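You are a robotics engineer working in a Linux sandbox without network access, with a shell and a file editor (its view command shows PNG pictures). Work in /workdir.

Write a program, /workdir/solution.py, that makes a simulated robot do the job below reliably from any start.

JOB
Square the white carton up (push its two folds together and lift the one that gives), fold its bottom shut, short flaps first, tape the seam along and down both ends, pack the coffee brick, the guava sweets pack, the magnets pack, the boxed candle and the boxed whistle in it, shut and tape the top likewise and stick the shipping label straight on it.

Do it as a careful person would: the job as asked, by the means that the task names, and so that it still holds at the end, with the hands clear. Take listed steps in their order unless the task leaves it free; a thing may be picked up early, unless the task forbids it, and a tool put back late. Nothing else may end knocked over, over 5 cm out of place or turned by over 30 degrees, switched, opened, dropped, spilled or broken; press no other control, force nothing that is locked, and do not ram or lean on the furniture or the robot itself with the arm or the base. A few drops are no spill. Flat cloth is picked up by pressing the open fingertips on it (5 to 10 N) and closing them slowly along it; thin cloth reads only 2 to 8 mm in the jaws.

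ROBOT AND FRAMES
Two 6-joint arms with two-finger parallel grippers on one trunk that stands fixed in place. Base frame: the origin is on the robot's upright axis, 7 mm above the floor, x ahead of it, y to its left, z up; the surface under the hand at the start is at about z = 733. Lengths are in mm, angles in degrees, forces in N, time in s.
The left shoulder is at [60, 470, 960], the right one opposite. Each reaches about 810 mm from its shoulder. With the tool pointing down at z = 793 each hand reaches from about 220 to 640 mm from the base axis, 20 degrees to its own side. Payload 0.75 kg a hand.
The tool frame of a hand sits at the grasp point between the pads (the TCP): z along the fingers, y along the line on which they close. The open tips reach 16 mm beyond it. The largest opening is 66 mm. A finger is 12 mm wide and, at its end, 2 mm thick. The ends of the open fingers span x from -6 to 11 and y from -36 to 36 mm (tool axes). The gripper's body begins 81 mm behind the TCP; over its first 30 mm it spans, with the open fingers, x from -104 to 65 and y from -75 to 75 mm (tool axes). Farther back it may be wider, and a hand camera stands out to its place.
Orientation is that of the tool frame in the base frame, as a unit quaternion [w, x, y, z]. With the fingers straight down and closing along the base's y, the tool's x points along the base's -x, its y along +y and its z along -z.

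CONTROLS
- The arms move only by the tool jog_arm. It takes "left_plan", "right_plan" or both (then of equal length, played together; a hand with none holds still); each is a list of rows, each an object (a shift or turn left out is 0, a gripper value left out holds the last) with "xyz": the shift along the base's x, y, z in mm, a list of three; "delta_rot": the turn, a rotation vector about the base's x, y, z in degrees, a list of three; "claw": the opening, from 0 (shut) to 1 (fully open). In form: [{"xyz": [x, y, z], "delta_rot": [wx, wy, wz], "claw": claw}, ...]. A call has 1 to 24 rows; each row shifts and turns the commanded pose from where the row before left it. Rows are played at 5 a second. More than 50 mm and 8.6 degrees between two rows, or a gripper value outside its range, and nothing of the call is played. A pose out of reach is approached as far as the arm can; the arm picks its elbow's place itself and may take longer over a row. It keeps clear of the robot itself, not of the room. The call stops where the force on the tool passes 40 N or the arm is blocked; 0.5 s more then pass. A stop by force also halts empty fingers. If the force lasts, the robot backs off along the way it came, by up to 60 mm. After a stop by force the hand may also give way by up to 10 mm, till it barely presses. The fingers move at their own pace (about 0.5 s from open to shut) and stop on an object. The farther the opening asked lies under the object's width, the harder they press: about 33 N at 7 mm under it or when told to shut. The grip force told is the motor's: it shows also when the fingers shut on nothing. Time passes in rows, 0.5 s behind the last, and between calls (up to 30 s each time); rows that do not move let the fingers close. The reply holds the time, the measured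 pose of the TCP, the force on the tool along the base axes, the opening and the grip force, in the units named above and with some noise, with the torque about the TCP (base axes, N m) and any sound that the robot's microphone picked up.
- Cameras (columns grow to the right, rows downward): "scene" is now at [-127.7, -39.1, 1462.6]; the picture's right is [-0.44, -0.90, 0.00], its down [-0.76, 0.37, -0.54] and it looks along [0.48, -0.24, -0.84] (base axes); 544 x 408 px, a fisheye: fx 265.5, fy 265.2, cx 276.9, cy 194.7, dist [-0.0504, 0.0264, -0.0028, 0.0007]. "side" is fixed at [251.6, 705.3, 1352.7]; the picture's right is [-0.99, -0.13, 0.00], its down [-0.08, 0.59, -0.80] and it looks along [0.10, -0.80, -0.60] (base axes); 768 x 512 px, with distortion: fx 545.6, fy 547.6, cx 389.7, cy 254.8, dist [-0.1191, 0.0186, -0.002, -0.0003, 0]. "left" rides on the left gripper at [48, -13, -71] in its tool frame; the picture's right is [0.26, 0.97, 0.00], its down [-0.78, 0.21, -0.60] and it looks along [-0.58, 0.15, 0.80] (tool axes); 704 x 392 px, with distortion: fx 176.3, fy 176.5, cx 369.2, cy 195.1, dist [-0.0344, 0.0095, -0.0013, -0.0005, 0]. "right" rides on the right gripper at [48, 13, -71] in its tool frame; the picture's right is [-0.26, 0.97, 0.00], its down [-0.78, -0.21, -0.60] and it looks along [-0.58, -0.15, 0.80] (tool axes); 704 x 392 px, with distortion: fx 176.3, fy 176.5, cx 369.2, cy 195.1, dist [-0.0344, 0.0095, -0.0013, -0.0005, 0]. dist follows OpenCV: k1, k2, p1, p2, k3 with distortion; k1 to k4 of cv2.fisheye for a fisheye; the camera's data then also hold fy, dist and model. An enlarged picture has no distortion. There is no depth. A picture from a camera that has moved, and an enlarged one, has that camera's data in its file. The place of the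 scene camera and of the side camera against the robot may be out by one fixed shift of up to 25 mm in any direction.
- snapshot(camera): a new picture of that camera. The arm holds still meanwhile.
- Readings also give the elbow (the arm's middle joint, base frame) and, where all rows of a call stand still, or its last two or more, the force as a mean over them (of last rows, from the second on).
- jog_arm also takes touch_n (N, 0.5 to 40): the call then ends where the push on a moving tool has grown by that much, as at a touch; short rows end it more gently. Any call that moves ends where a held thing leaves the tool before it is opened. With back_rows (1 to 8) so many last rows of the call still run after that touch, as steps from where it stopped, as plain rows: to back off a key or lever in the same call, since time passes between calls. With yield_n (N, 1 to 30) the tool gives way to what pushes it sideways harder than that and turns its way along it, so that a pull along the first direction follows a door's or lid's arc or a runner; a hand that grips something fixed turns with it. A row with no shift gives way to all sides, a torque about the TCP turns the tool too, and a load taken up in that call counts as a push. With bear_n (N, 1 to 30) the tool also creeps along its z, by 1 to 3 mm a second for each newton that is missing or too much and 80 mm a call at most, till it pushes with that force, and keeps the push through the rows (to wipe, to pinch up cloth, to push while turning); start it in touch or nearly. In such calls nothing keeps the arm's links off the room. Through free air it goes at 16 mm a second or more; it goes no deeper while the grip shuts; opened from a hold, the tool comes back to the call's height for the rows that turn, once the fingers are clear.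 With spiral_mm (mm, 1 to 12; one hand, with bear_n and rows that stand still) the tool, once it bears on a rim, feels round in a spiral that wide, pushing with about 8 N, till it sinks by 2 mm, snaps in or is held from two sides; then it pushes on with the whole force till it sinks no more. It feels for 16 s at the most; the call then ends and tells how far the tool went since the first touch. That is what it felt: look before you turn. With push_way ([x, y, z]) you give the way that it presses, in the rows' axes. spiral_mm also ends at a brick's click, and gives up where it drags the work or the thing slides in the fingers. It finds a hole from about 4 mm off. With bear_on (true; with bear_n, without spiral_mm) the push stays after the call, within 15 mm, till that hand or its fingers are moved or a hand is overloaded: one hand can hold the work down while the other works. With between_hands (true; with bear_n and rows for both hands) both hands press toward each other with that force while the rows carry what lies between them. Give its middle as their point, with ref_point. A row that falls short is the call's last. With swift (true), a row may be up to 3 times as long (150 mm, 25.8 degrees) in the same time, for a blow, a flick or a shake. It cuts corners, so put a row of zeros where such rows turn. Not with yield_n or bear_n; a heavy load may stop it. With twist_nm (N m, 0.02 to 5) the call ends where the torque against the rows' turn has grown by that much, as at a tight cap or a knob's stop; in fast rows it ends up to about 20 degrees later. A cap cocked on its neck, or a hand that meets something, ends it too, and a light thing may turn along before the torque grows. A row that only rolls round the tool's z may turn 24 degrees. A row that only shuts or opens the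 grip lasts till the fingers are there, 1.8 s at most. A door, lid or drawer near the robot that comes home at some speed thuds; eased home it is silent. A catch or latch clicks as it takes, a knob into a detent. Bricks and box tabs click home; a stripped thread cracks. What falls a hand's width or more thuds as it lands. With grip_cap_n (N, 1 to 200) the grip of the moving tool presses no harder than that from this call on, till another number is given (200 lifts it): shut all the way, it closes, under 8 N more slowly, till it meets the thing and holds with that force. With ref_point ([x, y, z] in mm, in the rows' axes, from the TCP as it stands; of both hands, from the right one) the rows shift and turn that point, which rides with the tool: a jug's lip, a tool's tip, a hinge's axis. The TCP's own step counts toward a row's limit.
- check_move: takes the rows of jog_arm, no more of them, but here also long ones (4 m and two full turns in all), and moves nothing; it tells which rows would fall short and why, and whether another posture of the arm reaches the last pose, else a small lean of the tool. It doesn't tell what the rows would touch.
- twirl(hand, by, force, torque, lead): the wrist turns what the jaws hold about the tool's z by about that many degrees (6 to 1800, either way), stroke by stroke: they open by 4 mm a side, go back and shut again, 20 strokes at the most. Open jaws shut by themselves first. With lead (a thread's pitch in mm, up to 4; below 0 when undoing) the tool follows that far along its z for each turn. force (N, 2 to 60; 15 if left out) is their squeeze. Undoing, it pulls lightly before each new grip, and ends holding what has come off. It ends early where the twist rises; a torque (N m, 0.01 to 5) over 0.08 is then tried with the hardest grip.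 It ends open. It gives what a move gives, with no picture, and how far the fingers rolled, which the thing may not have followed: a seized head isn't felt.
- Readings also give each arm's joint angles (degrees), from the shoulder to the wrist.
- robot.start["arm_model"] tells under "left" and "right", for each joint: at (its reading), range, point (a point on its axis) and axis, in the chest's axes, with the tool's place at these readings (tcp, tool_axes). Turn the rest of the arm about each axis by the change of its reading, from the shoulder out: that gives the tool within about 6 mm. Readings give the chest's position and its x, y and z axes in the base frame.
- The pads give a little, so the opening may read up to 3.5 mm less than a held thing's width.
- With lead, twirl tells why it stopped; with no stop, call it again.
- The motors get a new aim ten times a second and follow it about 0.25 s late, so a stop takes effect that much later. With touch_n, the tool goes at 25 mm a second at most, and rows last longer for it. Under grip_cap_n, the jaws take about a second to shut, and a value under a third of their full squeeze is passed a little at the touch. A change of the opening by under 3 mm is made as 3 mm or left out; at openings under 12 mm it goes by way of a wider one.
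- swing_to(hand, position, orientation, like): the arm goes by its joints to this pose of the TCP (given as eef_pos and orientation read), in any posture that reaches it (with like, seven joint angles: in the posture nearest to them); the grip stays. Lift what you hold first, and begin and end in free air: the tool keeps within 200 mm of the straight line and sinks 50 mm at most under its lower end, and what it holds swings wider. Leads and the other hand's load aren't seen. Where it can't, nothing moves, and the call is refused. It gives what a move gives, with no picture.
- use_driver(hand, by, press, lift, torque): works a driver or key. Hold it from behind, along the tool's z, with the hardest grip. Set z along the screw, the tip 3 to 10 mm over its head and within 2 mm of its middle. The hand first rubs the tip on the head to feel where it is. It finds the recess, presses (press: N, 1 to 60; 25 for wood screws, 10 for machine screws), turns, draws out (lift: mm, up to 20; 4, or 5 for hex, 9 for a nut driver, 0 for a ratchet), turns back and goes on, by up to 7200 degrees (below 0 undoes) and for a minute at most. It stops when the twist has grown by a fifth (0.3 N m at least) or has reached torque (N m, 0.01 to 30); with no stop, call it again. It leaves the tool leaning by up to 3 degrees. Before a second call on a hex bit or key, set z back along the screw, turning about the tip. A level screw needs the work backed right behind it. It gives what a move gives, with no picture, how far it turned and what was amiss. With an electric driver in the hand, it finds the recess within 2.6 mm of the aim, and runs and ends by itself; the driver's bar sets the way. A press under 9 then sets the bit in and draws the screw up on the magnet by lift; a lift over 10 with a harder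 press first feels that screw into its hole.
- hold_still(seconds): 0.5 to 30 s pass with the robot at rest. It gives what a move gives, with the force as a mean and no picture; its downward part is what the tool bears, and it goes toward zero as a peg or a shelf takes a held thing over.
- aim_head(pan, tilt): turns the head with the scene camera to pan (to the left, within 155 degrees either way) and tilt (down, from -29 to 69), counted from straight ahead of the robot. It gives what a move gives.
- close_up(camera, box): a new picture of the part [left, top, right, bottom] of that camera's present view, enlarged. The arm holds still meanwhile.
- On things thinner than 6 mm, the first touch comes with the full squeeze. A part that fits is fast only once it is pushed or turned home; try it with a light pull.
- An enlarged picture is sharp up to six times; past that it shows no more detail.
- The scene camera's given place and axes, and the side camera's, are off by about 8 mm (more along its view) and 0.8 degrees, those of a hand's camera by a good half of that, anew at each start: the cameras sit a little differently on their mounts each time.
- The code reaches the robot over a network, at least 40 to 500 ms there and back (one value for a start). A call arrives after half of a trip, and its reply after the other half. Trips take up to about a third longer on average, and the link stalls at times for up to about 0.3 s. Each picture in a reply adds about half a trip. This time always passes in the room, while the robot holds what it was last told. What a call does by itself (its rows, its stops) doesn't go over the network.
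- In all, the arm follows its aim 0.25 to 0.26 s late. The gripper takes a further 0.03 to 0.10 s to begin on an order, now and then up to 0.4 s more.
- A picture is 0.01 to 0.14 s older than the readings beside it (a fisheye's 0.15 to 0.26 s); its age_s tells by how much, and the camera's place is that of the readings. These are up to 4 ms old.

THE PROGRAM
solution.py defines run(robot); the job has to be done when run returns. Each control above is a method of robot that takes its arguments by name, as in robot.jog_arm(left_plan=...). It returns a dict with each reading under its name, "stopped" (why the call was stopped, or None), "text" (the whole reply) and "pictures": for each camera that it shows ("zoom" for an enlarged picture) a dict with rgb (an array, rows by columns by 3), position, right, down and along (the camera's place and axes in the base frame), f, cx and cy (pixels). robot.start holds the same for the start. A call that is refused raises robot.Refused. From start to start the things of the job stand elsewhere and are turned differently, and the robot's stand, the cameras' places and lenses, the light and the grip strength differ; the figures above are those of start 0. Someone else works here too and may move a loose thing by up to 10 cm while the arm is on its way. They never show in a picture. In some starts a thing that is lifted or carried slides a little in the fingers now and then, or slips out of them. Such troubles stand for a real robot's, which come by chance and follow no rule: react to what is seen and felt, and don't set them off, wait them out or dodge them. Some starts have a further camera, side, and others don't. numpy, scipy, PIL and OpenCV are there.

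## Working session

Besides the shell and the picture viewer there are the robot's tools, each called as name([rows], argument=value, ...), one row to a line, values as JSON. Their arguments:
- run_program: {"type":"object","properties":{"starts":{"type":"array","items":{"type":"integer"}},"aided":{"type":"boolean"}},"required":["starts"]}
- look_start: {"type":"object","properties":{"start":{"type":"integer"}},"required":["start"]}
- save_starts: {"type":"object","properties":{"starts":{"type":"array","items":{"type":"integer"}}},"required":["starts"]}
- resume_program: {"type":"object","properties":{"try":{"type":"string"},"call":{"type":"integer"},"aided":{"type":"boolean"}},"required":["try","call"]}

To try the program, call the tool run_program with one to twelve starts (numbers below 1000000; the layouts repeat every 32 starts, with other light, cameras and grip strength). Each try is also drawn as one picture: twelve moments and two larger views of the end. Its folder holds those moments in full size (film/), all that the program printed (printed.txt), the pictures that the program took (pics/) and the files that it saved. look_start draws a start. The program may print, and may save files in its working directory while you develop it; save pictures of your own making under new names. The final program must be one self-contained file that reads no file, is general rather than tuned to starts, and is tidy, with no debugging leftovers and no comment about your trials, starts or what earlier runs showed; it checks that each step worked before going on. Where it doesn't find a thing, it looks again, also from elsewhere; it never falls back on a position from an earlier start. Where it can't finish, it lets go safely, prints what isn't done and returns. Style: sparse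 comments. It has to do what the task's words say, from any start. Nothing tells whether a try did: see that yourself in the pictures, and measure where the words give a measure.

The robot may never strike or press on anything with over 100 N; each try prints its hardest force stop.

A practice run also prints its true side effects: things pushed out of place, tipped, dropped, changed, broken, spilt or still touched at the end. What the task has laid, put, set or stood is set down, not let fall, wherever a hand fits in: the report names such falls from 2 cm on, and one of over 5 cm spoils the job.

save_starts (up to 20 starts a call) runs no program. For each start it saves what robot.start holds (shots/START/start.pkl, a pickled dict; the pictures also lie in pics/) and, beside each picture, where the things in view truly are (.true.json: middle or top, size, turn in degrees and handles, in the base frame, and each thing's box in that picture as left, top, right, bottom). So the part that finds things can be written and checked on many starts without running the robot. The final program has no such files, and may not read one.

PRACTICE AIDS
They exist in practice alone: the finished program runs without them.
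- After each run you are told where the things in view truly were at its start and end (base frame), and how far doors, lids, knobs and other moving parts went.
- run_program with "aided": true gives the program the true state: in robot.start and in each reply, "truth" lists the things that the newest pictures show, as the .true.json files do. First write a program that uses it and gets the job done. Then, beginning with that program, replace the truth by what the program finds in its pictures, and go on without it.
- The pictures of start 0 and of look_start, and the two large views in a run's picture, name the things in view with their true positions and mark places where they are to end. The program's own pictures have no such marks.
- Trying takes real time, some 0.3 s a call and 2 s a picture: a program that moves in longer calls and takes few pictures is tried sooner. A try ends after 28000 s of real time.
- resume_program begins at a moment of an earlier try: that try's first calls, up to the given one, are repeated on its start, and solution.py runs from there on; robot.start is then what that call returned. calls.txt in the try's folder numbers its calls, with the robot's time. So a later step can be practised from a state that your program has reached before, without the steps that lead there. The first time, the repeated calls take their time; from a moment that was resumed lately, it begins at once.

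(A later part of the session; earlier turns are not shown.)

```bash
cd /workdir && cat src/l_places.py src/m_job.py src/r_tape.py
```

```text
# ---------------------------------------------------------------- where the work is done


def patch(job, place, length, depth, middle=(0, 0)):
    """A box on the table, around or beside the carton's place (x, y, heading)."""
    return carton_pose(*place[:2], job.table + 15, place[2]) @ pose([*middle, 0]), vec(length, depth, 400)


def distance_between(box, boxes):
    T, size = box
    grid = [np.linspace(-s / 2, s / 2, int(s / 12) + 2) for s in size[:2]]
    return gaps(apply(T, list(itertools.product(*grid, [0]))), 0, boxes).min()


def squaring_area(job, place):
    """What the flat carton sweeps on its way to a place, and the room for the fingers at its folds."""
    return ([patch(job, at, 420, 274) for at in np.linspace(place_of(job.carton), place, 4)[1:-1]]
            + [patch(job, place, 440, 294), patch(job, place, 540, 80, (-10, 0))])


def choose_places(job):
    """The arms serve the carton only near these places; of them the ones with most room are taken."""
    fixtures = job.fixtures()

    def footing(place, length, depth):
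        T, size = patch(job, place, length, depth)
        return min(job.inland(apply(T, box_corners(size))).min(), 0)

    def for_squaring(place):
        area = squaring_area(job, place)
        room = min(distance_between(box, area) for box in fixtures)
        moves = sum(distance_between(box, area) < 0 for box in job.things.values())
        return min(room, 8) + 2 * min(room, 0) + footing(place, 480, 40) - 3 * moves - distance_from(job.carton, place) / 25

    def for_work(place):
        area = [patch(job, place, 250, 180), patch(job, place, 110, 80, (-175, 0))]
        room = min(distance_between(box, area) for box in fixtures)
        return min(room, 30) + min(room, 12) + footing(place, 220, 150) - abs(place[0] - 365) / 8 - abs(place[1] + 140) / 5

    def for_packing(place):
        room = min(distance_between(box, [patch(job, place, 250, 180)]) for box in fixtures)
        return min(room, 60) + footing(place, 240, 200) - abs(place[0] - 335) / 5

    grid = itertools.product
    job.places = {
        "squaring": max([(least + more, y, head) for (least, head), more, y in
                         grid([(378, 74), (366, 78), (384, 82), (404, 86)], (0, 15, 30, 50), range(-160, 21, 20))], key=for_squaring),
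        "work": max([(x, y, 108 + (y + 140) / 7) for x, y in grid(range(315, 396, 10), range(-170, -104, 10))], key=for_work),
        "packing": max([(x, 15 + (x - 335) * 0.6, 97) for x in range(315, 396, 10)], key=for_packing)}
# ---------------------------------------------------------------- what is known of the work


class Job:
    def __init__(self, body, table):
        self.body, self.table = body, table
        self.top = self.carton = self.gun = self.gun_home = self.label = self.label_grip = self.carried = None
        self.skew, self.upper, self.lower = FLAT, np.zeros(4), np.zeros(4)
        self.things, self.packed, self.places = {}, {}, {}
        self.platform, self.leaflet, self.overview = PLATFORM, [], []
        self.tape_laid = self.label_laid = False

    @property
    def lid(self):
        """The frame of the shut upper face: x to the left end, y toward the robot."""
        return self.carton @ pose([0, 0, HALF_HEIGHT + BOARD / 2])

    @property
    def gun_held(self):
        return any(arm.load for arm in self.body.arms)

    def furniture(self):
        return [(pose([600, 0, self.table - 50]), vec(1200, 2000, 100)), self.platform, *ARM_BASES]

    def fixtures(self, *without):
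        boxes = list(self.leaflet)
        if self.label is not None and "label" not in without:
            boxes.append((self.label @ pose([14, 0, -37]), vec(144, 120, 76)))
        if self.gun is not None and not self.gun_held and "tape gun" not in without:
            boxes += [(self.gun @ pose(middle), vec(*size)) for middle, size in GUN_BOXES]
        return boxes

    def room(self, *without):
        boxes = self.furniture() + self.fixtures(*without) + [box for name, box in self.things.items() if name not in without]
        if self.carton is not None and "carton" not in without:
            boxes += carton_boxes(self.carton, self.upper, self.lower, self.skew)
        return boxes

    def inland(self, points):
        """How far these points lie within the table's edge."""
        return (self.top[1] / 2 - np.abs(apply(inv(self.top[0]), points)[..., :2])).min(-1)

    def fly(self, *goals, without=()):
        """Takes arms to (arm, joints or the poses to follow next, opening) through free air."""
        goals = [(arm, entry(arm, to) if isinstance(to, list) else to, width) for arm, to, width in goals]
        for arm, q, _ in goals:
            if q is None:
                raise Failed(f"the {arm.name} arm does not reach")
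        self.overview = []
        travel(self.body, self.room(*without), *goals)

    def park(self, *arms):
        away = [(arm, PARKED, OPENING) for arm in arms or self.body.arms if joint_distance(arm.aim, PARKED) > 10 and not len(arm.held)]
        if away:
            self.fly(*away)

    def look(self, camera, name=None, points=None):
        """A picture, enlarged around the points if they are far, with all that may hide the named thing in it."""
        body = self.body
        wide = points is None or camera != "scene" and norm(points.mean(0) - getattr(body, camera).pose[:3, 3]) < 180
        picture = body.snapshot(camera) if wide else body.close_up(camera, points)
        picture.balanced = np.float32(picture.rgb * body.balance[camera])
        centres, radii = zip(*[arm_spheres(arm, arm.q, arm.width, bare=True) for arm in body.arms])
        picture.spheres = np.hstack(centres)[0], np.hstack(radii)
        picture.boxes = [(self.platform[0], self.platform[1] + 4)] + (self.room(name)[2:] if name else [])
        return picture

    def whole_table(self):
        self.overview = self.overview or [self.look("scene", None, part + self.table * Z) for part in TABLE_PARTS]
        return self.overview

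    def likely(self, name, height, outlines, turns, pictures):
        plan = Plan(self.table + height, cell=4.0)
        free = np.minimum(self.inland(plan.points) + 25, gaps(plan.points, 0, self.fixtures(name))) > 12
        return candidates(pictures, plan, outlines, turns, 3, free)

    def seek(self, name, span, refine, expected, guesses=None, hands=()):
        """What refine(pictures, pose) finds at the expected pose, or else at one of the guesses for the whole table."""
        def closely(poses, cameras, least):
            for T in poses:
                *state, found, seen = refine([self.look(camera, name, apply(T, span)) for camera in cameras], T)
                if sure(found, seen, least):
                    return state

        state = expected is not None and closely([expected], ["scene"] + [arm.name for arm in hands], 14)
        for cameras in ["scene"], ["scene", "left", "right"]:
            if guesses and not state:
                self.park()
                poses = guesses(self.whole_table() + [self.look(camera) for camera in cameras[1:]])
                state = closely(poses + [expected] * (expected is not None), cameras, 27)
        if not state:
            raise Failed(f"the {name} is not to be seen")
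        return state

    def see_carton(self, *hands, anywhere=False, flaps=False):
        def refine(pictures, C):
            return (fit_flaps if flaps else fit_carton)(pictures, C, self.skew, self.upper, self.lower)

        def guesses(pictures):
            if self.carton is None:
                outline = {"white": rectangle((414, 270))}
                return [T @ pose(R=rx(-90)) for T in self.likely("carton", 7, outline, range(45, 136, 5), pictures)]
            C, self.skew, self.upper = search_carton(pictures, self.carton, self.skew, self.upper, self.lower)
            return [C]

        shapes = carton_boxes(np.eye(4), self.upper, self.lower, self.skew) + (anywhere or flaps) * carton_boxes(np.eye(4), skew=50 * anywhere)
        span = np.vstack([apply(T, box_corners(size + 50)) for T, size in shapes])
        if self.carton is not None:
            self.carton = shifted(self.carton, (self.table - lowest(carton_boxes(self.carton, self.upper * 0, self.lower, self.skew))) * Z)
        self.carton, self.skew, self.upper = self.seek("carton", span, refine, self.carton, anywhere and guesses, hands)
        return self.carton

    def see_gun(self, *hands, anywhere=False):
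        def guesses(pictures):
            parts = {"red": rectangle((136, 40), (-88, -17)), "not wood": circle(36, 8, 64)}
            return [shifted(T, -32 * Z) for T in self.likely("tape gun", 32, parts, range(0, 360, 10), pictures)]

        refine = partial(fit_pose, solids=GUN_SOLIDS, spread=on_table(12, 6))
        self.gun, = self.seek("tape gun", GUN_SPAN, refine, self.gun, anywhere and guesses, hands)
        return self.gun

    def see_label(self, *hands, anywhere=False):
        def guesses(pictures):
            feeder = {"black": rectangle((200, 140))}
            return [T @ pose([-20, 0, 37]) for T in self.likely("label", 38, feeder, range(-60, 61, 10), pictures)]

        refine = partial(fit_pose, solids=LABEL_SOLIDS, spread=on_table(14, 10))
        self.label, = self.seek("label", box_corners([220, 190, 0]), refine, self.label, anywhere and guesses, hands)
        return self.label

    def see_thing(self, name, *hands, anywhere=False):
        size, colour = vec(*THINGS[name][0]), THINGS[name][1]
        place, known = self.things.get(name, (None, size))

        def refine(pictures, T):
            sides = [size] + [size[[0, 2, 1]]] * int(size[1] > size[2] + 5)
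            lies = itertools.product(sides, (0, -35, 35, 90)) if anywhere else [(known, 0)]
            return best_fit((size, *fit_pose(pictures, self.resting(T @ pose(R=rz(turn)), size), [block(size, colour, piece=12)],
                                             on_table(10, 14))) for size, turn in lies)

        guesses = partial(self.likely, name, size[2] / 2, {colour: rectangle(size + 20)}, range(0, 180, 15))
        self.things[name] = tuple(self.seek(name, box_corners([180, 180, 40]), refine, place, anywhere and guesses, hands)[::-1])
        return self.things[name]

    def on_flat_carton(self, T, margin=0):
        return self.skew > 75 and np.all(np.abs(apply(inv(self.carton), T[:3, 3]))[::2] + margin < [207, 135])

    def resting(self, T, size):
        return pose([*T[:2, 3], self.table + 11 * self.on_flat_carton(T) + size[2] / 2], T[:3, :3])

    def see_held(self, name, arm, grip):
        """The grip that the hand truly has on a thing."""
        size = self.things[name][1]
        askew = np.clip(3 * (arm.width - size[1]), 1.5, 14)
        refine = partial(fit_pose, solids=[block(size, THINGS[name][1], piece=12)], spread=(7, 1.5, 6, askew, 12, askew), pivot=grip)
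        T, = self.seek(name, box_corners(size + 70), refine, arm.pose @ inv(grip), hands=[arm])
        return inv(T) @ arm.pose

    def see_held_gun(self, arm, grip, sags=(0,)):
        def refine(pictures, T):
            pivot = grip @ pose([3.5, 0, 6.6])
            return best_fit(fit_pose(pictures, T @ pivot @ pose(R=ry(-sag)) @ inv(pivot), GUN_SOLIDS, (6, 6, 6, 3, 6, 4), pivot)
                            for sag in sags)

        T, = self.seek("tape gun", GUN_SPAN, refine, arm.pose @ inv(grip))
        return inv(T) @ arm.pose

    def see_held_label(self):
        """Finds the grip on the label as it will be once that lies flat."""
        pinch, right, grip = pose(LABEL_PINCH), self.body.right, self.label_grip

        def refine(pictures, hanging):
            def model(x, droop=LABEL_DROOP):
                return [right.pose @ inv(grip) @ pinch @ pose(x[:3], rz(x[3]) @ ry(droop + x[4]) @ rx(x[5])) @ inv(pinch)]
            x, found, seen = fit(pictures, LABEL_SOLIDS, model, (5, 10, 2, 8, 8, 2))
            return model(x * [1, 1, 0, 1, 0, 0], 0)[0], found, seen

        T, = self.seek("label", box_corners([170, 150, 70]) - 35 * Z, refine, right.pose @ inv(grip), hands=[right])
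        self.label_grip = inv(T) @ right.pose
        return self.label_grip

    def see_stuck_label(self):
        refine = partial(fit_pose, solids=LABEL_SOLIDS, spread=on_table(10, 8))
        T, = self.seek("label", box_corners([220, 190, 0]), refine, self.lid @ pose(LABEL_SPOT + Z))
        return inv(self.lid) @ T

    def survey(self):
        wide = self.look("scene")
        self.platform = find_platform(self.whole_table())
        self.top = find_table(wide, self.table)
        self.leaflet = find_leaflet(wide, self.top[0])
        for see in self.sightings():
            see(anywhere=True)
        self.gun_home = self.gun

    def sightings(self):
        yield partial(self.see_carton, flaps=True)
        if self.label_grip is None:
            yield self.see_label
        if not self.gun_held:
            yield self.see_gun
        yield from [partial(self.see_thing, name) for name in THINGS if name not in self.packed]

    def look_round(self):
        """What is hidden is taken to lie where it was last seen."""
        for see in self.sightings():
            with suppress(Failed):
                see(anywhere=True)
# ---------------------------------------------------------------- taping

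GUN_BOXES = [((-88, -17, 24), (128, 24, 48)), ((66, 0, 29), (176, 128, 58))]
GUN_SPHERES = np.array([(x, -17, 29, 20) for x in range(-140, -20, 22)]
                       + [(36 + 28 * cos(a), 8 + 28 * sin(a), 29, 33) for a in range(0, 360, 60)]
                       + [(141, -52, 15, 16), (141, -52, 43, 16), (110, -40, 29, 32)])
ROLLER = vec(141, -52, 29)
ROLLER_RADIUS = 12.0
DEEP_WIDTH = 19.5  # the fingers are hollow behind their pads


def handle_grip(x, z, slant=0):
    """The tool in the gun's frame (x to the roller, z up from its side plate)."""
    return pose([x, -17, z], ry(-slant) @ rx(180)) @ pose([-3.5, 0, -6.6])


TIP_GRIP, SAGGED_GRIP, DEEP_GRIP = handle_grip(-46, 16), handle_grip(-50, 15, 47), handle_grip(-58, -10)
END_GRIP = fingertip([-120, -17, 36], np.eye(3))


def hold_gun(arm, *grips):
    arm.held = np.vstack([Arm.held] + [np.c_[apply(inv(grip), GUN_SPHERES[:, :3]), GUN_SPHERES[:, 3]] for grip in grips])
    arm.load = (4, apply(inv(grips[0]), [20, -5, 25])) if grips else None


def way_to_handle(job, grip, height):
    """Joints high over a grip, and the poses from there down: ahead of the platform, as the gun needs it, and straight."""
    edge = apply(job.platform[0], job.platform[1] / 2)
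    ahead = max(0, edge[0] + 135 - grip[0, 3])

    def way(lean):
        stations = (1.7, ahead, height), (1.2, ahead, 60), (1, ahead, 0), (1, 0, 0), (1.2, 0, 60)
        return [shifted(grip @ pose(R=rx(lean * k)), vec(x, 0, z)) for k, x, z in stations]

    (lean,), q = easiest(job.body.right, way, [(12, -12, 18, -18)], [], 50, enough=4)
    return q, *way(lean)


def pick_gun(job):
    body, right = job.body, job.body.right
    left_at = job.gun
    job.gun_home = job.see_gun(anywhere=True) @ inv(left_at) @ job.gun_home
    right.bends = (-1,)
    _, high, low, clear, grip, over = way_to_handle(job, job.gun @ TIP_GRIP, 230)
    job.fly((right, [over, grip], 50))
    body.line(right, grip, step=12)
    body.settle(right)
    body.grip(right, 0, grip_cap_n=200)
    if not 17 < right.width < 28:
        raise Failed("the tape gun's handle is not in the fingers")
    hold_gun(right, SAGGED_GRIP)
    body.line(right, clear, low, high, step=12)


def pass_gun(job):
    """The fingertips alone let the gun twist, so the left hand holds it while the right takes it deeper."""
    body, (left, right) = job.body, job.body.arms
    gun = pose([290, job.carton[1, 3] + 275, 1110], pointing(97, 0)) @ inv(DEEP_GRIP)
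    job.fly((left, [backed(gun @ END_GRIP, 110), gun @ END_GRIP], OPENING), (right, [gun @ TIP_GRIP @ pose(R=ry(-11))], None))
    body.grip(right, 0, grip_cap_n=13)
    body.grip(right, 0, grip_cap_n=200)
    hold_gun(right, TIP_GRIP)
    body.line(right, gun @ TIP_GRIP)
    body.settle(left, right)
    gun = right.pose @ inv(job.see_held_gun(right, TIP_GRIP, (0, 20, 40)))
    body.line(left, backed(gun @ END_GRIP, 45), gun @ END_GRIP, step=15)
    body.settle(left)
    body.grip(left, 0, grip_cap_n=200)
    if not 17 < left.width < 28:
        raise Failed("the left hand did not get the tape gun")
    hold_gun(left, END_GRIP)
    hold_gun(right)
    body.play(Stroke(left, [left.aim] * 3), Stroke(right, [right.aim] * 3, 55))


def take_gun_deep(job):
    body, (left, right) = job.body, job.body.arms
    for further in (0, 4, 8):
        gun = left.pose @ inv(job.see_held_gun(left, END_GRIP))
        way = [gun @ handle_grip(-67 - further, z) for z in (90, 10, -10)]  # past a post on the gun's side plate
        if norm(offset(right.pose, way[1])) > 60:
            job.fly((right, way, 50))
        body.line(right, *way[1:], step=8, width=42)
        body.settle(right, within=2.5, tries=2)
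        body.grip(right, 28)
        body.line(right, gun @ DEEP_GRIP, step=5, learn=False)
        body.grip(right, 0, grip_cap_n=200)
        log("deep", right.width, ii(right.force))
        if 13 < right.width < DEEP_WIDTH:
            break
        body.grip(right, 42)
    else:
        raise Failed("the right hand did not get the tape gun back")
    hold_gun(left)
    hold_gun(right, DEEP_GRIP)
    body.play(Stroke(left, [left.aim] * 3, OPENING), Stroke(right, [right.aim] * 3))
    body.line(left, backed(left.target, 80))


def press_seam(job):
    """The open left hand comes down astride the seam and holds both long flaps shut."""
    body, left = job.body, job.body.left

    def at(z):
        between_edges = FLAP / 2 * (sin(job.upper[3]) - sin(job.upper[1]))
        return job.lid @ fingertip([60, between_edges * (z > 0), z], pointing(180, 58))

    job.fly((left, [at(95), at(0)], OPENING))
    job.see_carton()
    body.line(left, at(80))
    body.settle(left)
    body.line(left, at(25), step=8, learn=False)
    body.line(left, at(0), step=6, push=pushing(-12 * Z))
    was_shut, job.upper = job.upper.min() > 80, np.full(4, 90.0)
    away = (job.places["work"] - place_of(job.carton)) * [1, 1, 0]
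    if norm(away) > 25:
        start = left.pose
        body.line(left, shifted(left.target, away), step=6, push=pushing(4 * unit(away) - 12 * Z))
        job.carton = shifted(job.carton, (left.pose - start)[:3, 3])
    job.see_carton(flaps=not was_shut)
    if job.upper.min() < 75:
        raise Failed("a flap stands open beside the hand")


def lay_tape(job):
    body, (left, right) = job.body, job.body.arms
    lid, grip, wall = moved_to(job.lid, job.places["work"]), DEEP_GRIP, HALF_LENGTH + BOARD / 2 + ROLLER_RADIUS

    def at(x, z, lean):
        return lid @ pose([x, 0, z], ry(lean) @ axes(Y, -X)) @ pose(-ROLLER) @ grip

    def roll(*places, push=None, step=4):
        push = push and pushing(lid[:3, :3] @ vec(push[0], 0, push[1]), apply(inv(grip), ROLLER))
        heard = body.line(right, *[at(*place) for place in places], step=step, push=push, learn=False)
        trace_gun(job, grip)
        return heard

    def sight():
        body.settle(right, tries=3)
        with suppress(Failed):
            return job.see_held_gun(right, grip)
        return grip

    course = [(-wall - 50, 90, -15), (-wall - 15, -48, -20), (-wall, 25, 0), (100, 12, 10), (wall + 6, 16, 50), (wall, -40, 50)]
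    job.fly((right, [at(*place) for place in course], None))
    press_seam(job)
    lid = job.lid
    if right.track(through([right.target] + [at(*place) for place in course])) is None:
        raise Failed("the tape gun does not reach along the seam")
    roll((-wall - 35, 40, -20), (-wall - 25, -48, -20), step=15)
    grip = sight()
    for force in (6, 9, 12):
        roll((-wall - 2, -48, -20))
        if "rip" in roll((-wall + 8, -48, -20), (-wall + 8, -8, -20), push=(force, 0)):
            break
        roll((-wall - 20, -8, -20), (-wall - 20, -48, -20), step=8)
    else:
        raise Failed("the tape does not stick to the carton")
    roll((-wall - 4, 0, -20), (-wall - 2, 28, -10), (-106, 26, 5), step=6)
    grip = sight()
    roll((-106, 12, 5), step=3)
    roll((-106, 12, 5), (-106, 12, 5), (-35, 12, 5), push=(0, -7), step=5)
    body.line(left, shifted(left.target, lid[:3, :3] @ vec(40, 0, 50)))
    corner = lambda head, pitch, turn, z=0: lid @ fingertip([100, -62, z], pointing(head, pitch, turn))
    sweep = right.track(through([right.target] + [at(*place) for place in course[3:]], 40, 14))
    choice, q = easiest(left, lambda *c: [corner(*c, 30), corner(*c)], [(100, 115, 130), (20, 35), (-40, 0)],
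                        job.room("carton"), 0, [arm_spheres(right, q, 20) for q in sweep],
                        carton_boxes(job.carton, job.upper, job.lower))
    job.fly((left, q, 0))
    body.line(left, corner(*choice), step=6, learn=False)
    body.play(stroke(left, [corner(*choice)] * 2, push=pushing(-12 * Z)))
    roll((100, 12, 10), (120, 12, 20), push=(0, -7), step=7)
    roll((120, 22, 20), (wall + 10, 22, 50), (wall + 8, -4, 50), step=6)
    grip = sight()
    roll((wall + 2, -4, 50))
    roll((wall - 8, -4, 50), (wall - 8, -4, 50), (wall - 8, -36, 50), push=(-5, 0), step=3)
    for lean, force in (38, 5), (28, 5), (28, 9), (18, 9):
        if "snap" in roll((wall - 8, -36, lean), push=(-force, 0)):
            break
    roll((wall + 25, -36, 30), (wall + 25, 70, 10), step=10)
    body.line(left, corner(*choice, 40))


def return_gun(job):
    body, right = job.body, job.body.right
    if body.left.load:
        take_gun_deep(job)
    if not right.load:
        return
    grip = job.gun_home @ DEEP_GRIP
    q, high, low, clear, down, over = way_to_handle(job, shifted(grip, (job.table + TIP + 4 - grip[2, 3]) * Z), 200)
    hold_gun(right, DEEP_GRIP, handle_grip(-58, -10, 30) if right.width < DEEP_WIDTH else SAGGED_GRIP)
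    job.fly((right, q, None))
    body.line(right, low, shifted(clear, 20 * Z), step=9)
    hold_gun(right)
    job.gun = job.gun_home
    body.line(right, clear, down, step=4, learn=False)
    body.play(Stroke(right, [right.aim] * 8, np.r_[np.linspace(16, 28, 5), 36, 44, 44]), learn=False)
    body.line(right, over, high)
    right.bends = Arm.bends
    job.see_gun(anywhere=True)


def seam_is_taped(job):
    """Even where it glares, tape is browner than the board beside it."""
    def facing(arm, roll):
        return [job.lid @ pose([230 * arm.side, 0, 80], pointing(90 + 90 * arm.side, 50, roll))]

    job.upper[:] = 90
    job.fly(*[(a, easiest(a, partial(facing, a), [(0, 90, 180, -90)], job.room(), OPENING)[1], OPENING) for a in job.body.arms])
    job.see_carton()
    pictures = [job.look(camera, "tape", apply(job.lid, box_corners([290, 130, 120]))) for camera in ("scene", "left", "right")]
    stretches = [((x, 0, 1), (x + 38, 0, 1)) for x in range(-114, 114, 38)]
    stretches += [((x, 0, z), (x, 0, z - 18)) for x in (-HALF_LENGTH - 4, HALF_LENGTH + 4) for z in (-12, -32)]

    def contrast(picture, stretch):
        points = apply(job.lid, np.linspace(*stretch, 6)[:, None] + np.outer([-10, 10, -44, 44], Y))
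        red, _, blue = np.float32(picture.sample(points)).T
        brown = np.median((red - blue) / (red + blue + 20), 1)
        return (brown[:2].mean() - brown[2:].mean()) * (picture.hidden(points).mean() < 0.3)

    trace_tape(job, pictures, [[contrast(picture, stretch) for stretch in stretches] for picture in pictures])
    return all(max(contrast(picture, stretch) for picture in pictures) > 0.06 for stretch in stretches)
```

```bash
cd /workdir && cat src/u_main.py src/p_flaps.py exp/full.py exp/harness.py exp/lib1.py tools/build.py
```

```text
# ---------------------------------------------------------------- the job


def open_carton(job):
    if lying(job.carton) and (abs(job.skew) > 12 or job.upper[0] < 20):
        bring(job, slide_carton, job.places["squaring"], 16)
        square_up(job)


def set_carton_up(job):
    open_carton(job)
    stand_up(job)


def shut_flaps(job):
    if job.upper[1::2].max() < 15:
        bring(job, drag_open_carton, job.places["work"], 14)
    if job.upper.min() < CREASED:
        return_gun(job)
        fold_flaps(job)


def tape_seam(job):
    left, right = job.body.arms
    if not job.tape_laid:
        shut_flaps(job)
        if not job.gun_held:
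            pick_gun(job)
        if right.load and right.width > DEEP_WIDTH:
            pass_gun(job)
        if left.load:
            take_gun_deep(job)
        lay_tape(job)
        job.tape_laid = True
    return_gun(job)
    taped, job.tape_laid = seam_is_taped(job), False
    if not taped:
        raise Failed("the tape does not cover the seam and both ends")


def fill(job):
    """What only the right hand reaches is packed with the carton on that side."""
    for place in "packing", "work", "packing":
        bring(job, drag_open_carton, job.places[place], 35)
        for _ in range(15):
            if not job.things:
                return
            if not pack_one(job):
                break
    raise Failed(f"no hand can take the {next(iter(job.things))} to the carton")


def stick_label(job):
    if job.label_grip is None:
        take_label(job)
    if not job.label_laid:
        lay_label(job)
    press_label(job)
    job.park()
    if abs(heading(job.see_stuck_label()[:3, 0])) > 12:
        raise Failed("the label is not straight")


def tidy_up(job):
    return_gun(job)
    for _ in range(3):
        job.park()
        if norm(offset(job.see_gun(anywhere=True), job.gun_home) * [1, 1, 1, 2, 2, 2]) < 35:
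            return
        pick_gun(job)
        return_gun(job)
    raise Failed("the tape gun does not lie where it was")


STEPS = [("room", make_room), ("square", open_carton), ("stand", set_carton_up), ("fold1", shut_flaps), ("tape1", tape_seam),
         ("flip", turn_over), ("pack", fill), ("fold2", shut_flaps), ("tape2", tape_seam), ("label", stick_label), ("tidy", tidy_up)]


def let_go(job):
    """Frees the hands that hold nothing aloft, and backs them off."""
    body = job.body
    body.call("hold_still", seconds=1)
    for arm in body.arms:
        if arm.opening > 0 or arm.width < 6 and (arm.load or job.label_grip is None):
            arm.held, arm.load, arm.bends = Arm.held, None, Arm.bends
        if not len(arm.held) and joint_distance(arm.aim, PARKED) > 10:
            body.grip(arm, min(arm.width + 12, OPENING))
            any(succeeds(partial(body.line, arm, T, step=12)) for T in (backed(arm.target, 60), shifted(arm.target, 60 * Z)))


def recover(job):
    let_go(job)
    with suppress(Failed):
        job.see_carton(flaps=True)
    if job.carried and len(job.carried[1].held):
        put(job, *job.carried, job.things[job.carried[0]][0], 70)
    job.carried = None
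    job.park()
    job.look_round()


def attempt(job, step, tries=5):
    for k in range(tries):
        try:
            if k:
                recover(job)
            return step(job)
        except (Failed, job.body.robot.Refused) as trouble:
            log("TROUBLE", trouble, where(trouble))
            if k == tries - 1:
                raise
# ---------------------------------------------------------------- folding the upper flaps

CREASED = 41


def on_flap(k, fold, place, end=1):
    """A point in the carton's frame, given as (off the flap's outer face, along its hinge, from its hinge)."""
    return apply(hinge(k, end) @ pose(R=ry(-fold)), vec(*place) + BOARD / 2 * X)


def short_flap_push(side, lean, fold, off=0):
    point = on_flap(1 - side, fold, (off, -22 * side, np.interp(fold, [90, 110], [68, 76])))
    return fingertip(point, ry(side * lean) @ rx(-20) @ rz(-90) @ DOWN, 33 * side)


def left_flap_pull(fold, off=0):
    return fingertip(on_flap(0, fold, (off, -38, np.interp(fold, [40, 90], [70, 60]))), ry(-30) @ rx(-8) @ rz(-90) @ DOWN, 33)


def long_flap_pinch(side, fold, back=0):
    """The left hand takes the near long flap by its left edge, the right hand the far one by its right edge."""
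    crease = pose([0, side * HALF_WIDTH, HALF_HEIGHT], rx(side * fold))
    return backed(crease @ fingertip([side * 88, 0, 60], pointing(90 + 90 * side, 10)), back)


def near_flap_push(fold, off=0):
    return fingertip(on_flap(1, fold, (off, -60, 53)), pointing(180, 58), -33)


def crease_short_flaps(job):
    """Both at once, so that the carton stays where it is."""
    body = job.body

    def way(arm, lean):
        folds = np.linspace(job.upper[1 - arm.side], 90, 16)
        before = short_flap_push(arm.side, lean, folds[0], 15)
        pushes = [short_flap_push(arm.side, lean, fold) for fold in folds]
        return [job.carton @ T for T in from_above(before, 45) + pushes + [shifted(pushes[-1], 100 * Z)]]

    ways = {a: easiest(a, partial(way, a), [(28, 36)], job.room("carton"), OPENING) for a in body.arms}
    job.fly(*[(a, q, OPENING) for a, (_, q) in ways.items()])
    job.see_carton()
    body.play(*[stroke(a, through([a.target, *way(a, *choice)], 14)) for a, (choice, _) in ways.items()])
    job.upper[::2] = 47
    job.see_carton()


def fold_flaps(job):
    """Folds the short flaps, then the long ones, and leaves them creased."""
    body, (left, right) = job.body, job.body.arms
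    near, far, right_flap_push = partial(long_flap_pinch, 1), partial(long_flap_pinch, -1), partial(short_flap_push, -1, 10)

    def sweep(arm, way, start, end, push=None):
        folds = np.linspace(start, end, int(abs(end - start) / 5.5) + 2)
        body.play(stroke(arm, [frames[arm] @ way(a) for a in folds], push=push), learn=False)

    def line(arm, *poses, step=12):
        body.line(arm, *[frames[arm] @ T for T in poses], step=step)

    def fly(*goals):
        job.fly(*[(arm, [job.carton @ T for T in poses], width) for arm, poses, width in goals])
        job.see_carton()
        frames.update({arm: job.carton for arm, _, _ in goals})

    def pinch(arm, T):
        line(arm, T)
        body.grip(arm, 0, grip_cap_n=200)
        if not 1 < arm.width < 9:
            raise Failed(f"the {arm.name} hand missed its flap")

    if job.upper[0] < 32:
        crease_short_flaps(job)
    first, frames = np.maximum(job.upper - [15, 0, 15, 0], 0), {}
    to_near = left, [near(first[1], 70), near(first[1]), near(35), near(70)], 50
    to_short = right, [shifted(right_flap_push(first[2], 15), 45 * Z), right_flap_push(90), left_flap_pull(first[0], 14), left_flap_pull(95)], OPENING
    fly(to_near, *[to_short] * int(first[1] < 25))
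    pinch(left, near(first[1]))
    if first[1] < 25:
        line(right, right_flap_push(first[2], 15))
        sweep(right, right_flap_push, first[2], 122)
        line(right, shifted(right_flap_push(122), 140 * Z), *from_above(left_flap_pull(first[0], 14), 30), step=25)
        sweep(right, left_flap_pull, first[0], 102)
        job.upper[::2] = 95
        job.see_carton(flaps=True)
        if job.upper[::2].min() < 55:
            raise Failed("a short flap stands open")
        sweep(left, near, first[1], 36)
        line(right, shifted(left_flap_pull(95), vec(-20, -5, 60)), shifted(left_flap_pull(95), vec(-70, -10, 135)), step=25)
    sweep(left, near, max(first[1], 36), 70)
    job.upper[:3] = 89, 68, 89
    fly((right, [shifted(far(first[3], 20), 45 * Z), far(first[3]), far(35), far(70)], 50))
    pinch(right, far(first[3]))
    sweep(right, far, first[3], 70)
    sweep(left, near, 70, 45)
    body.grip(left, 20)
    line(left, near(45, 70))
    job.upper[1::2] = 35, 69
    fly((left, [near_flap_push(30, 25), near_flap_push(30), near_flap_push(60), near_flap_push(90)], OPENING))
    line(left, near_flap_push(30, 5))
    sweep(left, near_flap_push, 30, 68)
    body.grip(right, 14)
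    line(right, far(70, 70))
    sweep(left, near_flap_push, 68, 90, pushing(-12 * Z))
    trace_flaps(job, "shut")
    line(left, shifted(near_flap_push(90), 100 * Z), step=15)
    job.upper[1::2] = 48
    job.see_carton(flaps=True)
    if job.upper.min() < CREASED:
        raise Failed("the long flaps spring open too far")
def main(robot,st):
    if st is None:
        b=Body(robot); job=TJob(b,calibrate(b)); job.survey(); gauge(job); choose_places(job); log('plan',job.places); k=0; checkpoint('survey',(b,job,0))
    else: b,job,k=st
    for k in range(k,STOP):
        attempt(job,STEPS[k][1],TRIES); checkpoint(STEPS[k][0],(b,job,k+1))


# ================= development harness
import pickle, io, base64, zlib, time, traceback, json
np.set_printoptions(precision=1,suppress=True,linewidth=220)
_LOG=[]; _PICS=[]; _TRACE=[]
def ii(v): return '('+' '.join('%d'%round(x) for x in v)+')'
def _fmt(a):
    if isinstance(a,(float,np.floating)): return '%.2f'%a
    return str(a)
def log(*a): _LOG.append('%d t%.0f '%(SPY.n,SPY.t)+' '.join(map(_fmt,a)))
def gauged(t,G):
    t=dict(t)
    for k in('centre','pivot','handles'):
        if k in t: t[k]=apply(G,t[k]).round(1).tolist()
    if 'yaw' in t: t['yaw']=round(float(t['yaw']+heading(G[:3,0])),1)
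    return t
def gauge(job):
    A=np.array([job.things[n][0][:3,3] for n in THINGS]+[job.label[:3,3],apply(job.gun,29*Z)]); B=np.array([SPY.T[n]['centre'] for n in [*THINGS,'shipping label','red tape gun']])
    a,b=A-A.mean(0),B-B.mean(0); M=rz(atan2(np.cross(b,a)[:,2].sum(),(a*b)[:,:2].sum())); G=pose(A.mean(0)-M@B.mean(0),M)
    SPY.T={k:gauged(t,G) for k,t in SPY.T.items()}; SPY.T['gauge']={'T':G}; log('gauge',G[:3,3],heading(M[:,0]),'worst',np.abs(apply(G,B)-A).max())
class Spy:
    def __init__(s,robot,n=0):
        s._r=robot; s.start=robot.start; s.Refused=robot.Refused; s.n=n; s.T={'right wall':{'now':2}}; s.fresh=set(); s.t=robot.start.get('time_s',0); s.note(robot.start)
    def note(s,r):
        if r.get('truth'): s.fresh={t['name'].replace('white carton ','') for t in r['truth']}
        for t in r.get('truth') or []: s.T[t['name'].replace('white carton ','')]=gauged(t,s.T.get('gauge',{}).get('T',np.eye(4)))
    def __getattr__(s,k):
        if k.startswith('__'): raise AttributeError(k)
        def f(**kw):
            r=getattr(s._r,k)(**kw); s.n+=1; s.note(r); s.t=r.get('time_s',s.t); s.last=r
            _TRACE.append((s.n,k,{a:b for a,b in r.items() if a not in('pictures','text')},kw))
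            if k not in('snapshot','close_up'):
                x=[l for l in r['text'].split('\n') if not l.startswith(('left_','right_','chest','head','time','left joints','right joints','stops so far'))]
                if x: log('TEXT',x)
            return r
        return f
class _P(pickle.Pickler):
    def persistent_id(s,o):
        if isinstance(o,Spy): return '@spy'
        if isinstance(o,type) and globals().get(o.__name__) is o and o.__module__==__name__: return o.__name__
class _U(pickle.Unpickler):
    def persistent_load(s,n): return SPY if n=='@spy' else globals()[n]
def dumps(o):
    f=io.BytesIO(); _P(f).dump(o); return zlib.compress(f.getvalue(),3)
def loads(b): return _U(io.BytesIO(zlib.decompress(b))).load()
def checkpoint(name,state):
    SPY.hold_still(seconds=.5); slim(state[0]); state[1].overview=[]
    open('ck_%s_%d.pkl'%(name,SPY.n),'wb').write(dumps((state,SPY.T))); log('CHECKPOINT',name,'real %.0f'%(time.time()-_T0))
def keep(name,*o): open('kp_%04d_%s.pkl'%(SPY.n,name),'wb').write(dumps((o,{k:SPY.T[k] for k in SPY.fresh})))
def shot(b,name,cam='side',at=None,size=300):
    if cam=='side':
        if at is None: rgb=SPY.snapshot(camera='side')['pictures']['side']['rgb']
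        else:
            v=b.views['side']; uv=np.clip(v.project(box_corners([size*.6]*3)+at),0,[768,512])
            rgb=SPY.close_up(camera='side',box=[int(x) for x in np.r_[uv.min(0),uv.max(0)]])['pictures']['zoom']['rgb']
    else: rgb=(b.snapshot(cam) if at is None else b.close_up(cam,box_corners([size*.6]*3)+at)).rgb
    cv2.imwrite('v_%04d_%s.jpg'%(SPY.n,name),np.array(rgb,np.uint8)[...,::-1])
def angles():
    n=['right wall']+[a+' '+b+' flap' for b in('bottom','top') for a in('left','right','front','back')]
    v=['%d'%round(SPY.T[k]['now'])+('' if k in SPY.fresh else '?') if k in SPY.T else '-' for k in n]
    c=SPY.T.get('white carton',{})
    v[0]=next(('%.0f'%(SPY.T[k]['now'] if k!='back wall' else 180-SPY.T[k]['now']) for k in('right wall','left wall','back wall') if k in SPY.fresh),v[0])
    return 'W%s B[%s] T[%s] at %s y%s t%s%s'%(v[0],' '.join(v[1:5]),' '.join(v[5:]),c.get('centre'),c.get('yaw'),c.get('tilt'),'' if 'white carton' in SPY.fresh else '?')
def run(robot):
    global SPY,_T0
    _T0=time.time(); SPY=Spy(robot,RESUME[1] if RESUME else 0); state=None
    if RESUME:
        state,T=loads(base64.b64decode(RESUME[0])); SPY.T={**T,**SPY.T}
    try: main(SPY,state)
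    except Exception as e: log('GAVE UP',repr(e)[:150],where(e)); print(repr(e)[:80])
    log('END real %.0f'%(time.time()-_T0))
    open('log.txt','w').write('\n'.join(_LOG)+'\n'); pickle.dump(_TRACE,open('trace.pkl','wb'))
def where(e): return '>'.join(x.name+':'+str(x.lineno) for x in traceback.extract_tb(e.__traceback__)[1:] if x.name not in('check','play','<genexpr>','f','seek'))
def err(a): return offset(a.target,a.pose)
def slim(b):
    for v in b.views.values(): v.rgb=np.zeros_like(v.rgb); v.data=dict(v.data,rgb=v.rgb)
def tframe():
    """carton frame from truth: x=left, y=back, z=top"""
    T={k:SPY.T[k] for k in (SPY.fresh if sum('wall' in k or 'flap' in k for k in SPY.fresh)>3 else SPY.T)}; A,B=[],[]
    w=next((T[k]['now'] if k!='back wall' else 180-T[k]['now'] for k in('right wall','left wall','back wall') if k in T),SPY.T['right wall']['now'])
    mid={'left':vec(122,0,0),'right':vec(-122,0,0),'back':vec(-85*cos(w),1.7+85*sin(w),0),'front':vec(85*cos(w),-1.7-85*sin(w),0)}
    for n,m in mid.items():
        k=n+' wall' if n!='front' else 'white carton'; h=46.6 if n in('left','right') else 50.6
        if 'centre' in T.get(k,()): A.append(m); B.append(T[k]['centre'])
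        for e,s in(('top',1),('bottom',-1)):
            if f'{n} {e} flap' in T: A.append(m+s*h*Z); B.append(T[f'{n} {e} flap']['pivot'])
    A,B=np.array(A),np.array(B); Rm=Rotation.align_vectors(B-B.mean(0),A-A.mean(0))[0].as_matrix()
    return pose(B.mean(0)-Rm@A.mean(0),Rm)
def report(b,t):
    C=tframe(); log(t,angles().split(' at')[0],ii(C[:3,3]),'h%.0f z%s'%(heading(C[:3,0]),ii(np.degrees(np.arcsin(C[2,:3])))),'e',ii(err(b.left)[:3]),ii(err(b.right)[:3]),'F',ii(b.left.force),ii(b.right.force))
def kframe():
    C=tframe(); h=heading(C[:3,0]); return pose(C[:3,3],rz(135+wrap(h-135,180)))
def worst(arm,joints,B,w):
    if not B: return ''
    g=np.stack([gaps(*arm_spheres(arm,joints,w),[x]) for x in B],1); i=np.unravel_index(g.argmin(),g.shape)
    return 'gap %.0f at %d/%d box%s sph%d'%(g.min(),i[0],len(joints),ii(B[i[1]][1]),i[2]) if g.min()<10 else ''
def tgun(guess):
    g=SPY.T['red tape gun']; c=np.array(g['centre'])
    if g['tilt']<2: return pose(c,rz(g['yaw']))@pose([0,0,-29])
    h=np.array(g['handles'][0])
    M=Rotation.align_vectors([c-h,guess[:3,1]],[[93,17,0],[0,1,0]])[0].as_matrix()
    return pose(c,M)@pose([0,0,-29])
def tfolds(K):
    C=tframe(); M=inv(K)@C; up,lo=np.zeros(4),np.zeros(4)
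    for n,d in(('left',X),('back',Y),('right',-X),('front',-Y)):
        for e,s in(('top',1),('bottom',-1)):
            k=int(round(heading(M[:3,:3]@d)/90))%4; a=SPY.T.get(f'{n} {e} flap',{}).get('now',0)
            if s*M[2,2]>0: up[k]=a
            else: lo[-k%4]=a
    return up,lo
def nearframe(K):
    C=tframe(); C=min((C@pose(R=M) for M in(rx(0),rx(180),ry(180),rz(180))),key=lambda T:norm(offset(K,T)[3:])); return C
def overlay(p,sets,k=1,text=''):
    im=cv2.resize(p.rgb[...,::-1],None,fx=k,fy=k,interpolation=cv2.INTER_CUBIC)
    for solids,poses in sets:
        e=edge_evidence(p,solids,poses,2)
        if e:
            P=np.array(poses)[e[0]]; uv=p.project((P[:,:3,:3]@e[1][...,None])[...,0]+P[:,:3,3])
            for u,n,v in zip(uv,e[2],e[3][:,1:4].max(1)):
                t=n[::-1]*[1,-1]*2.5; cv2.line(im,tuple(np.int32(((u-t+.5)*k-.5)*16)),tuple(np.int32(((u+t+.5)*k-.5)*16)),(0,255,0) if v>.55 else (255,0,255),1,cv2.LINE_AA,4)
    cv2.putText(im,text,(3,34),0,.55,(0,255,255)); return im
_FITS={}; _fit=fit; _sure=sure; _LOOKS=[]; _RATIO=[]; _OV=[]
def fit(pictures,solids,model,*a,**k):
    x,f,n=_fit(pictures,solids,model,*a,**k); _FITS[f,n]=(pictures,solids,model(x)); return x,f,n
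def sure(f,n,*a,**k):
    r=_sure(f,n,*a,**k); _RATIO.append('%d/%d%s'%(f,n,'' if r else '!'))
    if (f,n) in _FITS:
        P,S,T=_FITS[f,n]; _OV.extend(overlay(p,[(S,T)],text=_RATIO[-1]) for p in P)
    _FITS.clear(); return r
def fresh(n): return SPY.T[n] if n in SPY.fresh else None
def d2(T,t,add=0,per=180): return '(%.0f %.0f %.0f; %.1f)'%(*(T[:3,3]-t['centre']),wrap(heading(T[:3,0])-t['yaw']-add,per)) if t else '?'
def versus(s,m,a,r):
    if m=='see_carton':
        K=nearframe(s.carton); d=offset(K,s.carton); return 'at',ii([*s.carton[:2,3],heading(s.carton[:3,0])]),'err',ii(d[[0,1,2,5]]),'skew %.0f'%s.skew,ii(s.upper),angles().split(' at')[0]
    if m=='see_gun': return d2(r@pose(29*Z),fresh('red tape gun'),0,360),
    if m=='see_label': return d2(r,fresh('shipping label'),90,360),
    if m=='see_thing': return a[0][:9],d2(r[0],fresh(a[0])),ii(r[1][1:])
    if m=='see_held': return a[0][:9],d2(a[1].pose@inv(r),fresh(a[0])),'slid',ii(offset(a[2],r))
    if m=='see_held_gun':
        G=a[0].pose@inv(r); return 'roller err',ii(apply(G,ROLLER)-apply(tgun(G),ROLLER)),'slid',ii(offset(a[1],r)),a[0].width
    if m=='see_held_label': return 'grip',ii(r[:3,3]),fresh('shipping label')
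    if m=='see_stuck_label': return ii(r[:3,3]),heading(r[:3,0]),d2(s.lid@r,fresh('shipping label'),90,360)
    return r,
class TJob(Job):
    def look(s,*a,**k):
        p=Job.look(s,*a,**k); q=Picture(dict(p.data,rgb=p.rgb)); q.pose,q.spheres,q.boxes=p.pose,p.spheres,p.boxes; _LOOKS.append((a[0],q)); return p
def _wrap(m):
    def f(s,*a,**k):
        slim(s.body); before=dumps((s,m,a,k)); _LOOKS.clear(); _RATIO.clear(); _OV.clear(); r=None
        try:
            r=getattr(Job,m)(s,*a,**k); return r
        finally:
            try: v=versus(s,m,a,r) if r is not None else ('FAILED',)
            except Exception as e: v=(repr(e),)
            log(m,*_RATIO,*v)
            if _LOOKS: keep(m,before,list(_LOOKS))
            for i,im in enumerate(_OV): cv2.imwrite('o_%04d_%d.jpg'%(SPY.n,i),im)
    setattr(TJob,m,f)
for _m in dir(Job):
    if _m.startswith('see_'): _wrap(_m)
def trace_square(job,F,end,tips):
    L,R=job.body.arms; log('sq',end,angles().split(' B')[0],'tips',*[t[1:] for t in tips],'d %.0f'%norm(tips[0]-tips[1]),'F',ii(L.force),ii(R.force))
def trace_gun(job,grip):
    R=job.body.right; K=inv(job.lid); G=R.pose@inv(grip)
    log('aim',ii(apply(K@R.target@inv(grip),ROLLER)),'read',ii(apply(K@G,ROLLER)),'true' if 'red tape gun' in SPY.fresh else '?',ii(apply(K@tgun(G),ROLLER)),'F',ii(K[:3,:3]@R.force),R.width,ii(offset(job.carton,kframe())[[0,1,5]]))
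def trace_thing(job,n,place,arm):
    t=SPY.T[n]; log(n,'' if n in SPY.fresh else '?','in K',ii(apply(inv(job.carton),t['centre'])),'want',ii(apply(inv(job.carton),place[:3,3])),'yaw',wrap(t['yaw']-heading(job.carton[:3,0]),180),'tilt',t['tilt'],'e',ii(err(arm)),arm.width,'carton',ii(offset(job.carton,kframe())[[0,1,5]]))
def trace_flaps(job,t):
    L,R=job.body.arms; log(t,angles().split(' at')[0],ii(offset(job.carton,kframe())[[0,1,2,5]]),'e',ii(err(L)[:3]),ii(err(R)[:3]),'F',ii(L.force),ii(R.force),L.width,R.width)
def trace_label(job,t):
    b=job.body; L,R=b.arms; l=SPY.T['shipping label']; K=inv(job.lid); log(t,'' if 'shipping label' in SPY.fresh else '?',apply(K,l['centre']),'yaw %.0f'%wrap(l['yaw']+90-heading(job.lid[:3,0]),180),'tilt',l['tilt'],vec(*l['foot_top_z'])-job.lid[2,3],'tips',ii(apply(K@L.pose,[3,0,16])),ii(apply(K@R.pose,[3,0,16])),'F',ii(L.force),ii(R.force),R.width,{k:v for k,v in l.items() if k not in('name','centre','size','yaw','tilt','foot_top_z')})
def trace_tape(job,pictures,cover):
    log('tape',*map(ii,100*np.array(cover))); keep('tape',job.lid,[(dict(p.data,rgb=p.rgb),p.pose) for p in pictures])
    s=np.arange(-200,200,.5); u=np.arange(-50,50,.5)[:,None]; e=np.maximum(np.abs(s)-124,0)
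    P=apply(job.lid,np.stack([-np.clip(s,-124,124)+0*u,u+0*s,-e+0*u],-1)); im=np.where((s<-124)[:,None],pictures[1].sample(P),np.where((s>124)[:,None],pictures[2].sample(P),pictures[0].sample(P)))[...,::-1].copy()
    im[100,::6]=255,255,0; im[::6,[72,112,152,648,688,728]]=255,255,0; cv2.imwrite('v_%04d_tape.jpg'%SPY.n,im)
import os,sys,glob,base64,re
src='\n\n'.join(open(f).read() for f in sorted(glob.glob('/workdir/src/*.py')))
res='None'
if len(sys.argv)>2:
    f=sorted(glob.glob(f'/workdir/runs/{sys.argv[2]+("" if "start" in sys.argv[2] else "*")}/ck_{sys.argv[3]}_*.pkl'))[0]; n=int(re.findall(r'_(\d+).pkl',f)[0])
    res='(%r,%d)'%(base64.b64encode(open(f,'rb').read()).decode(),n); print('resume',f.split('/')[3],n,len(res))
out=src+open('/workdir/exp/harness.py').read()+open('/workdir/exp/lib1.py').read()+open(f'/workdir/exp/{sys.argv[1]}.py').read()+'\nTRIES=%s\nSTOP=%s\nRESUME='%(os.environ.get('TRIES',3),os.environ.get('STOP','len(STEPS)'))+res+'\n'
compile(out,'solution.py','exec'); open('/workdir/solution.py','w').write(out)
```

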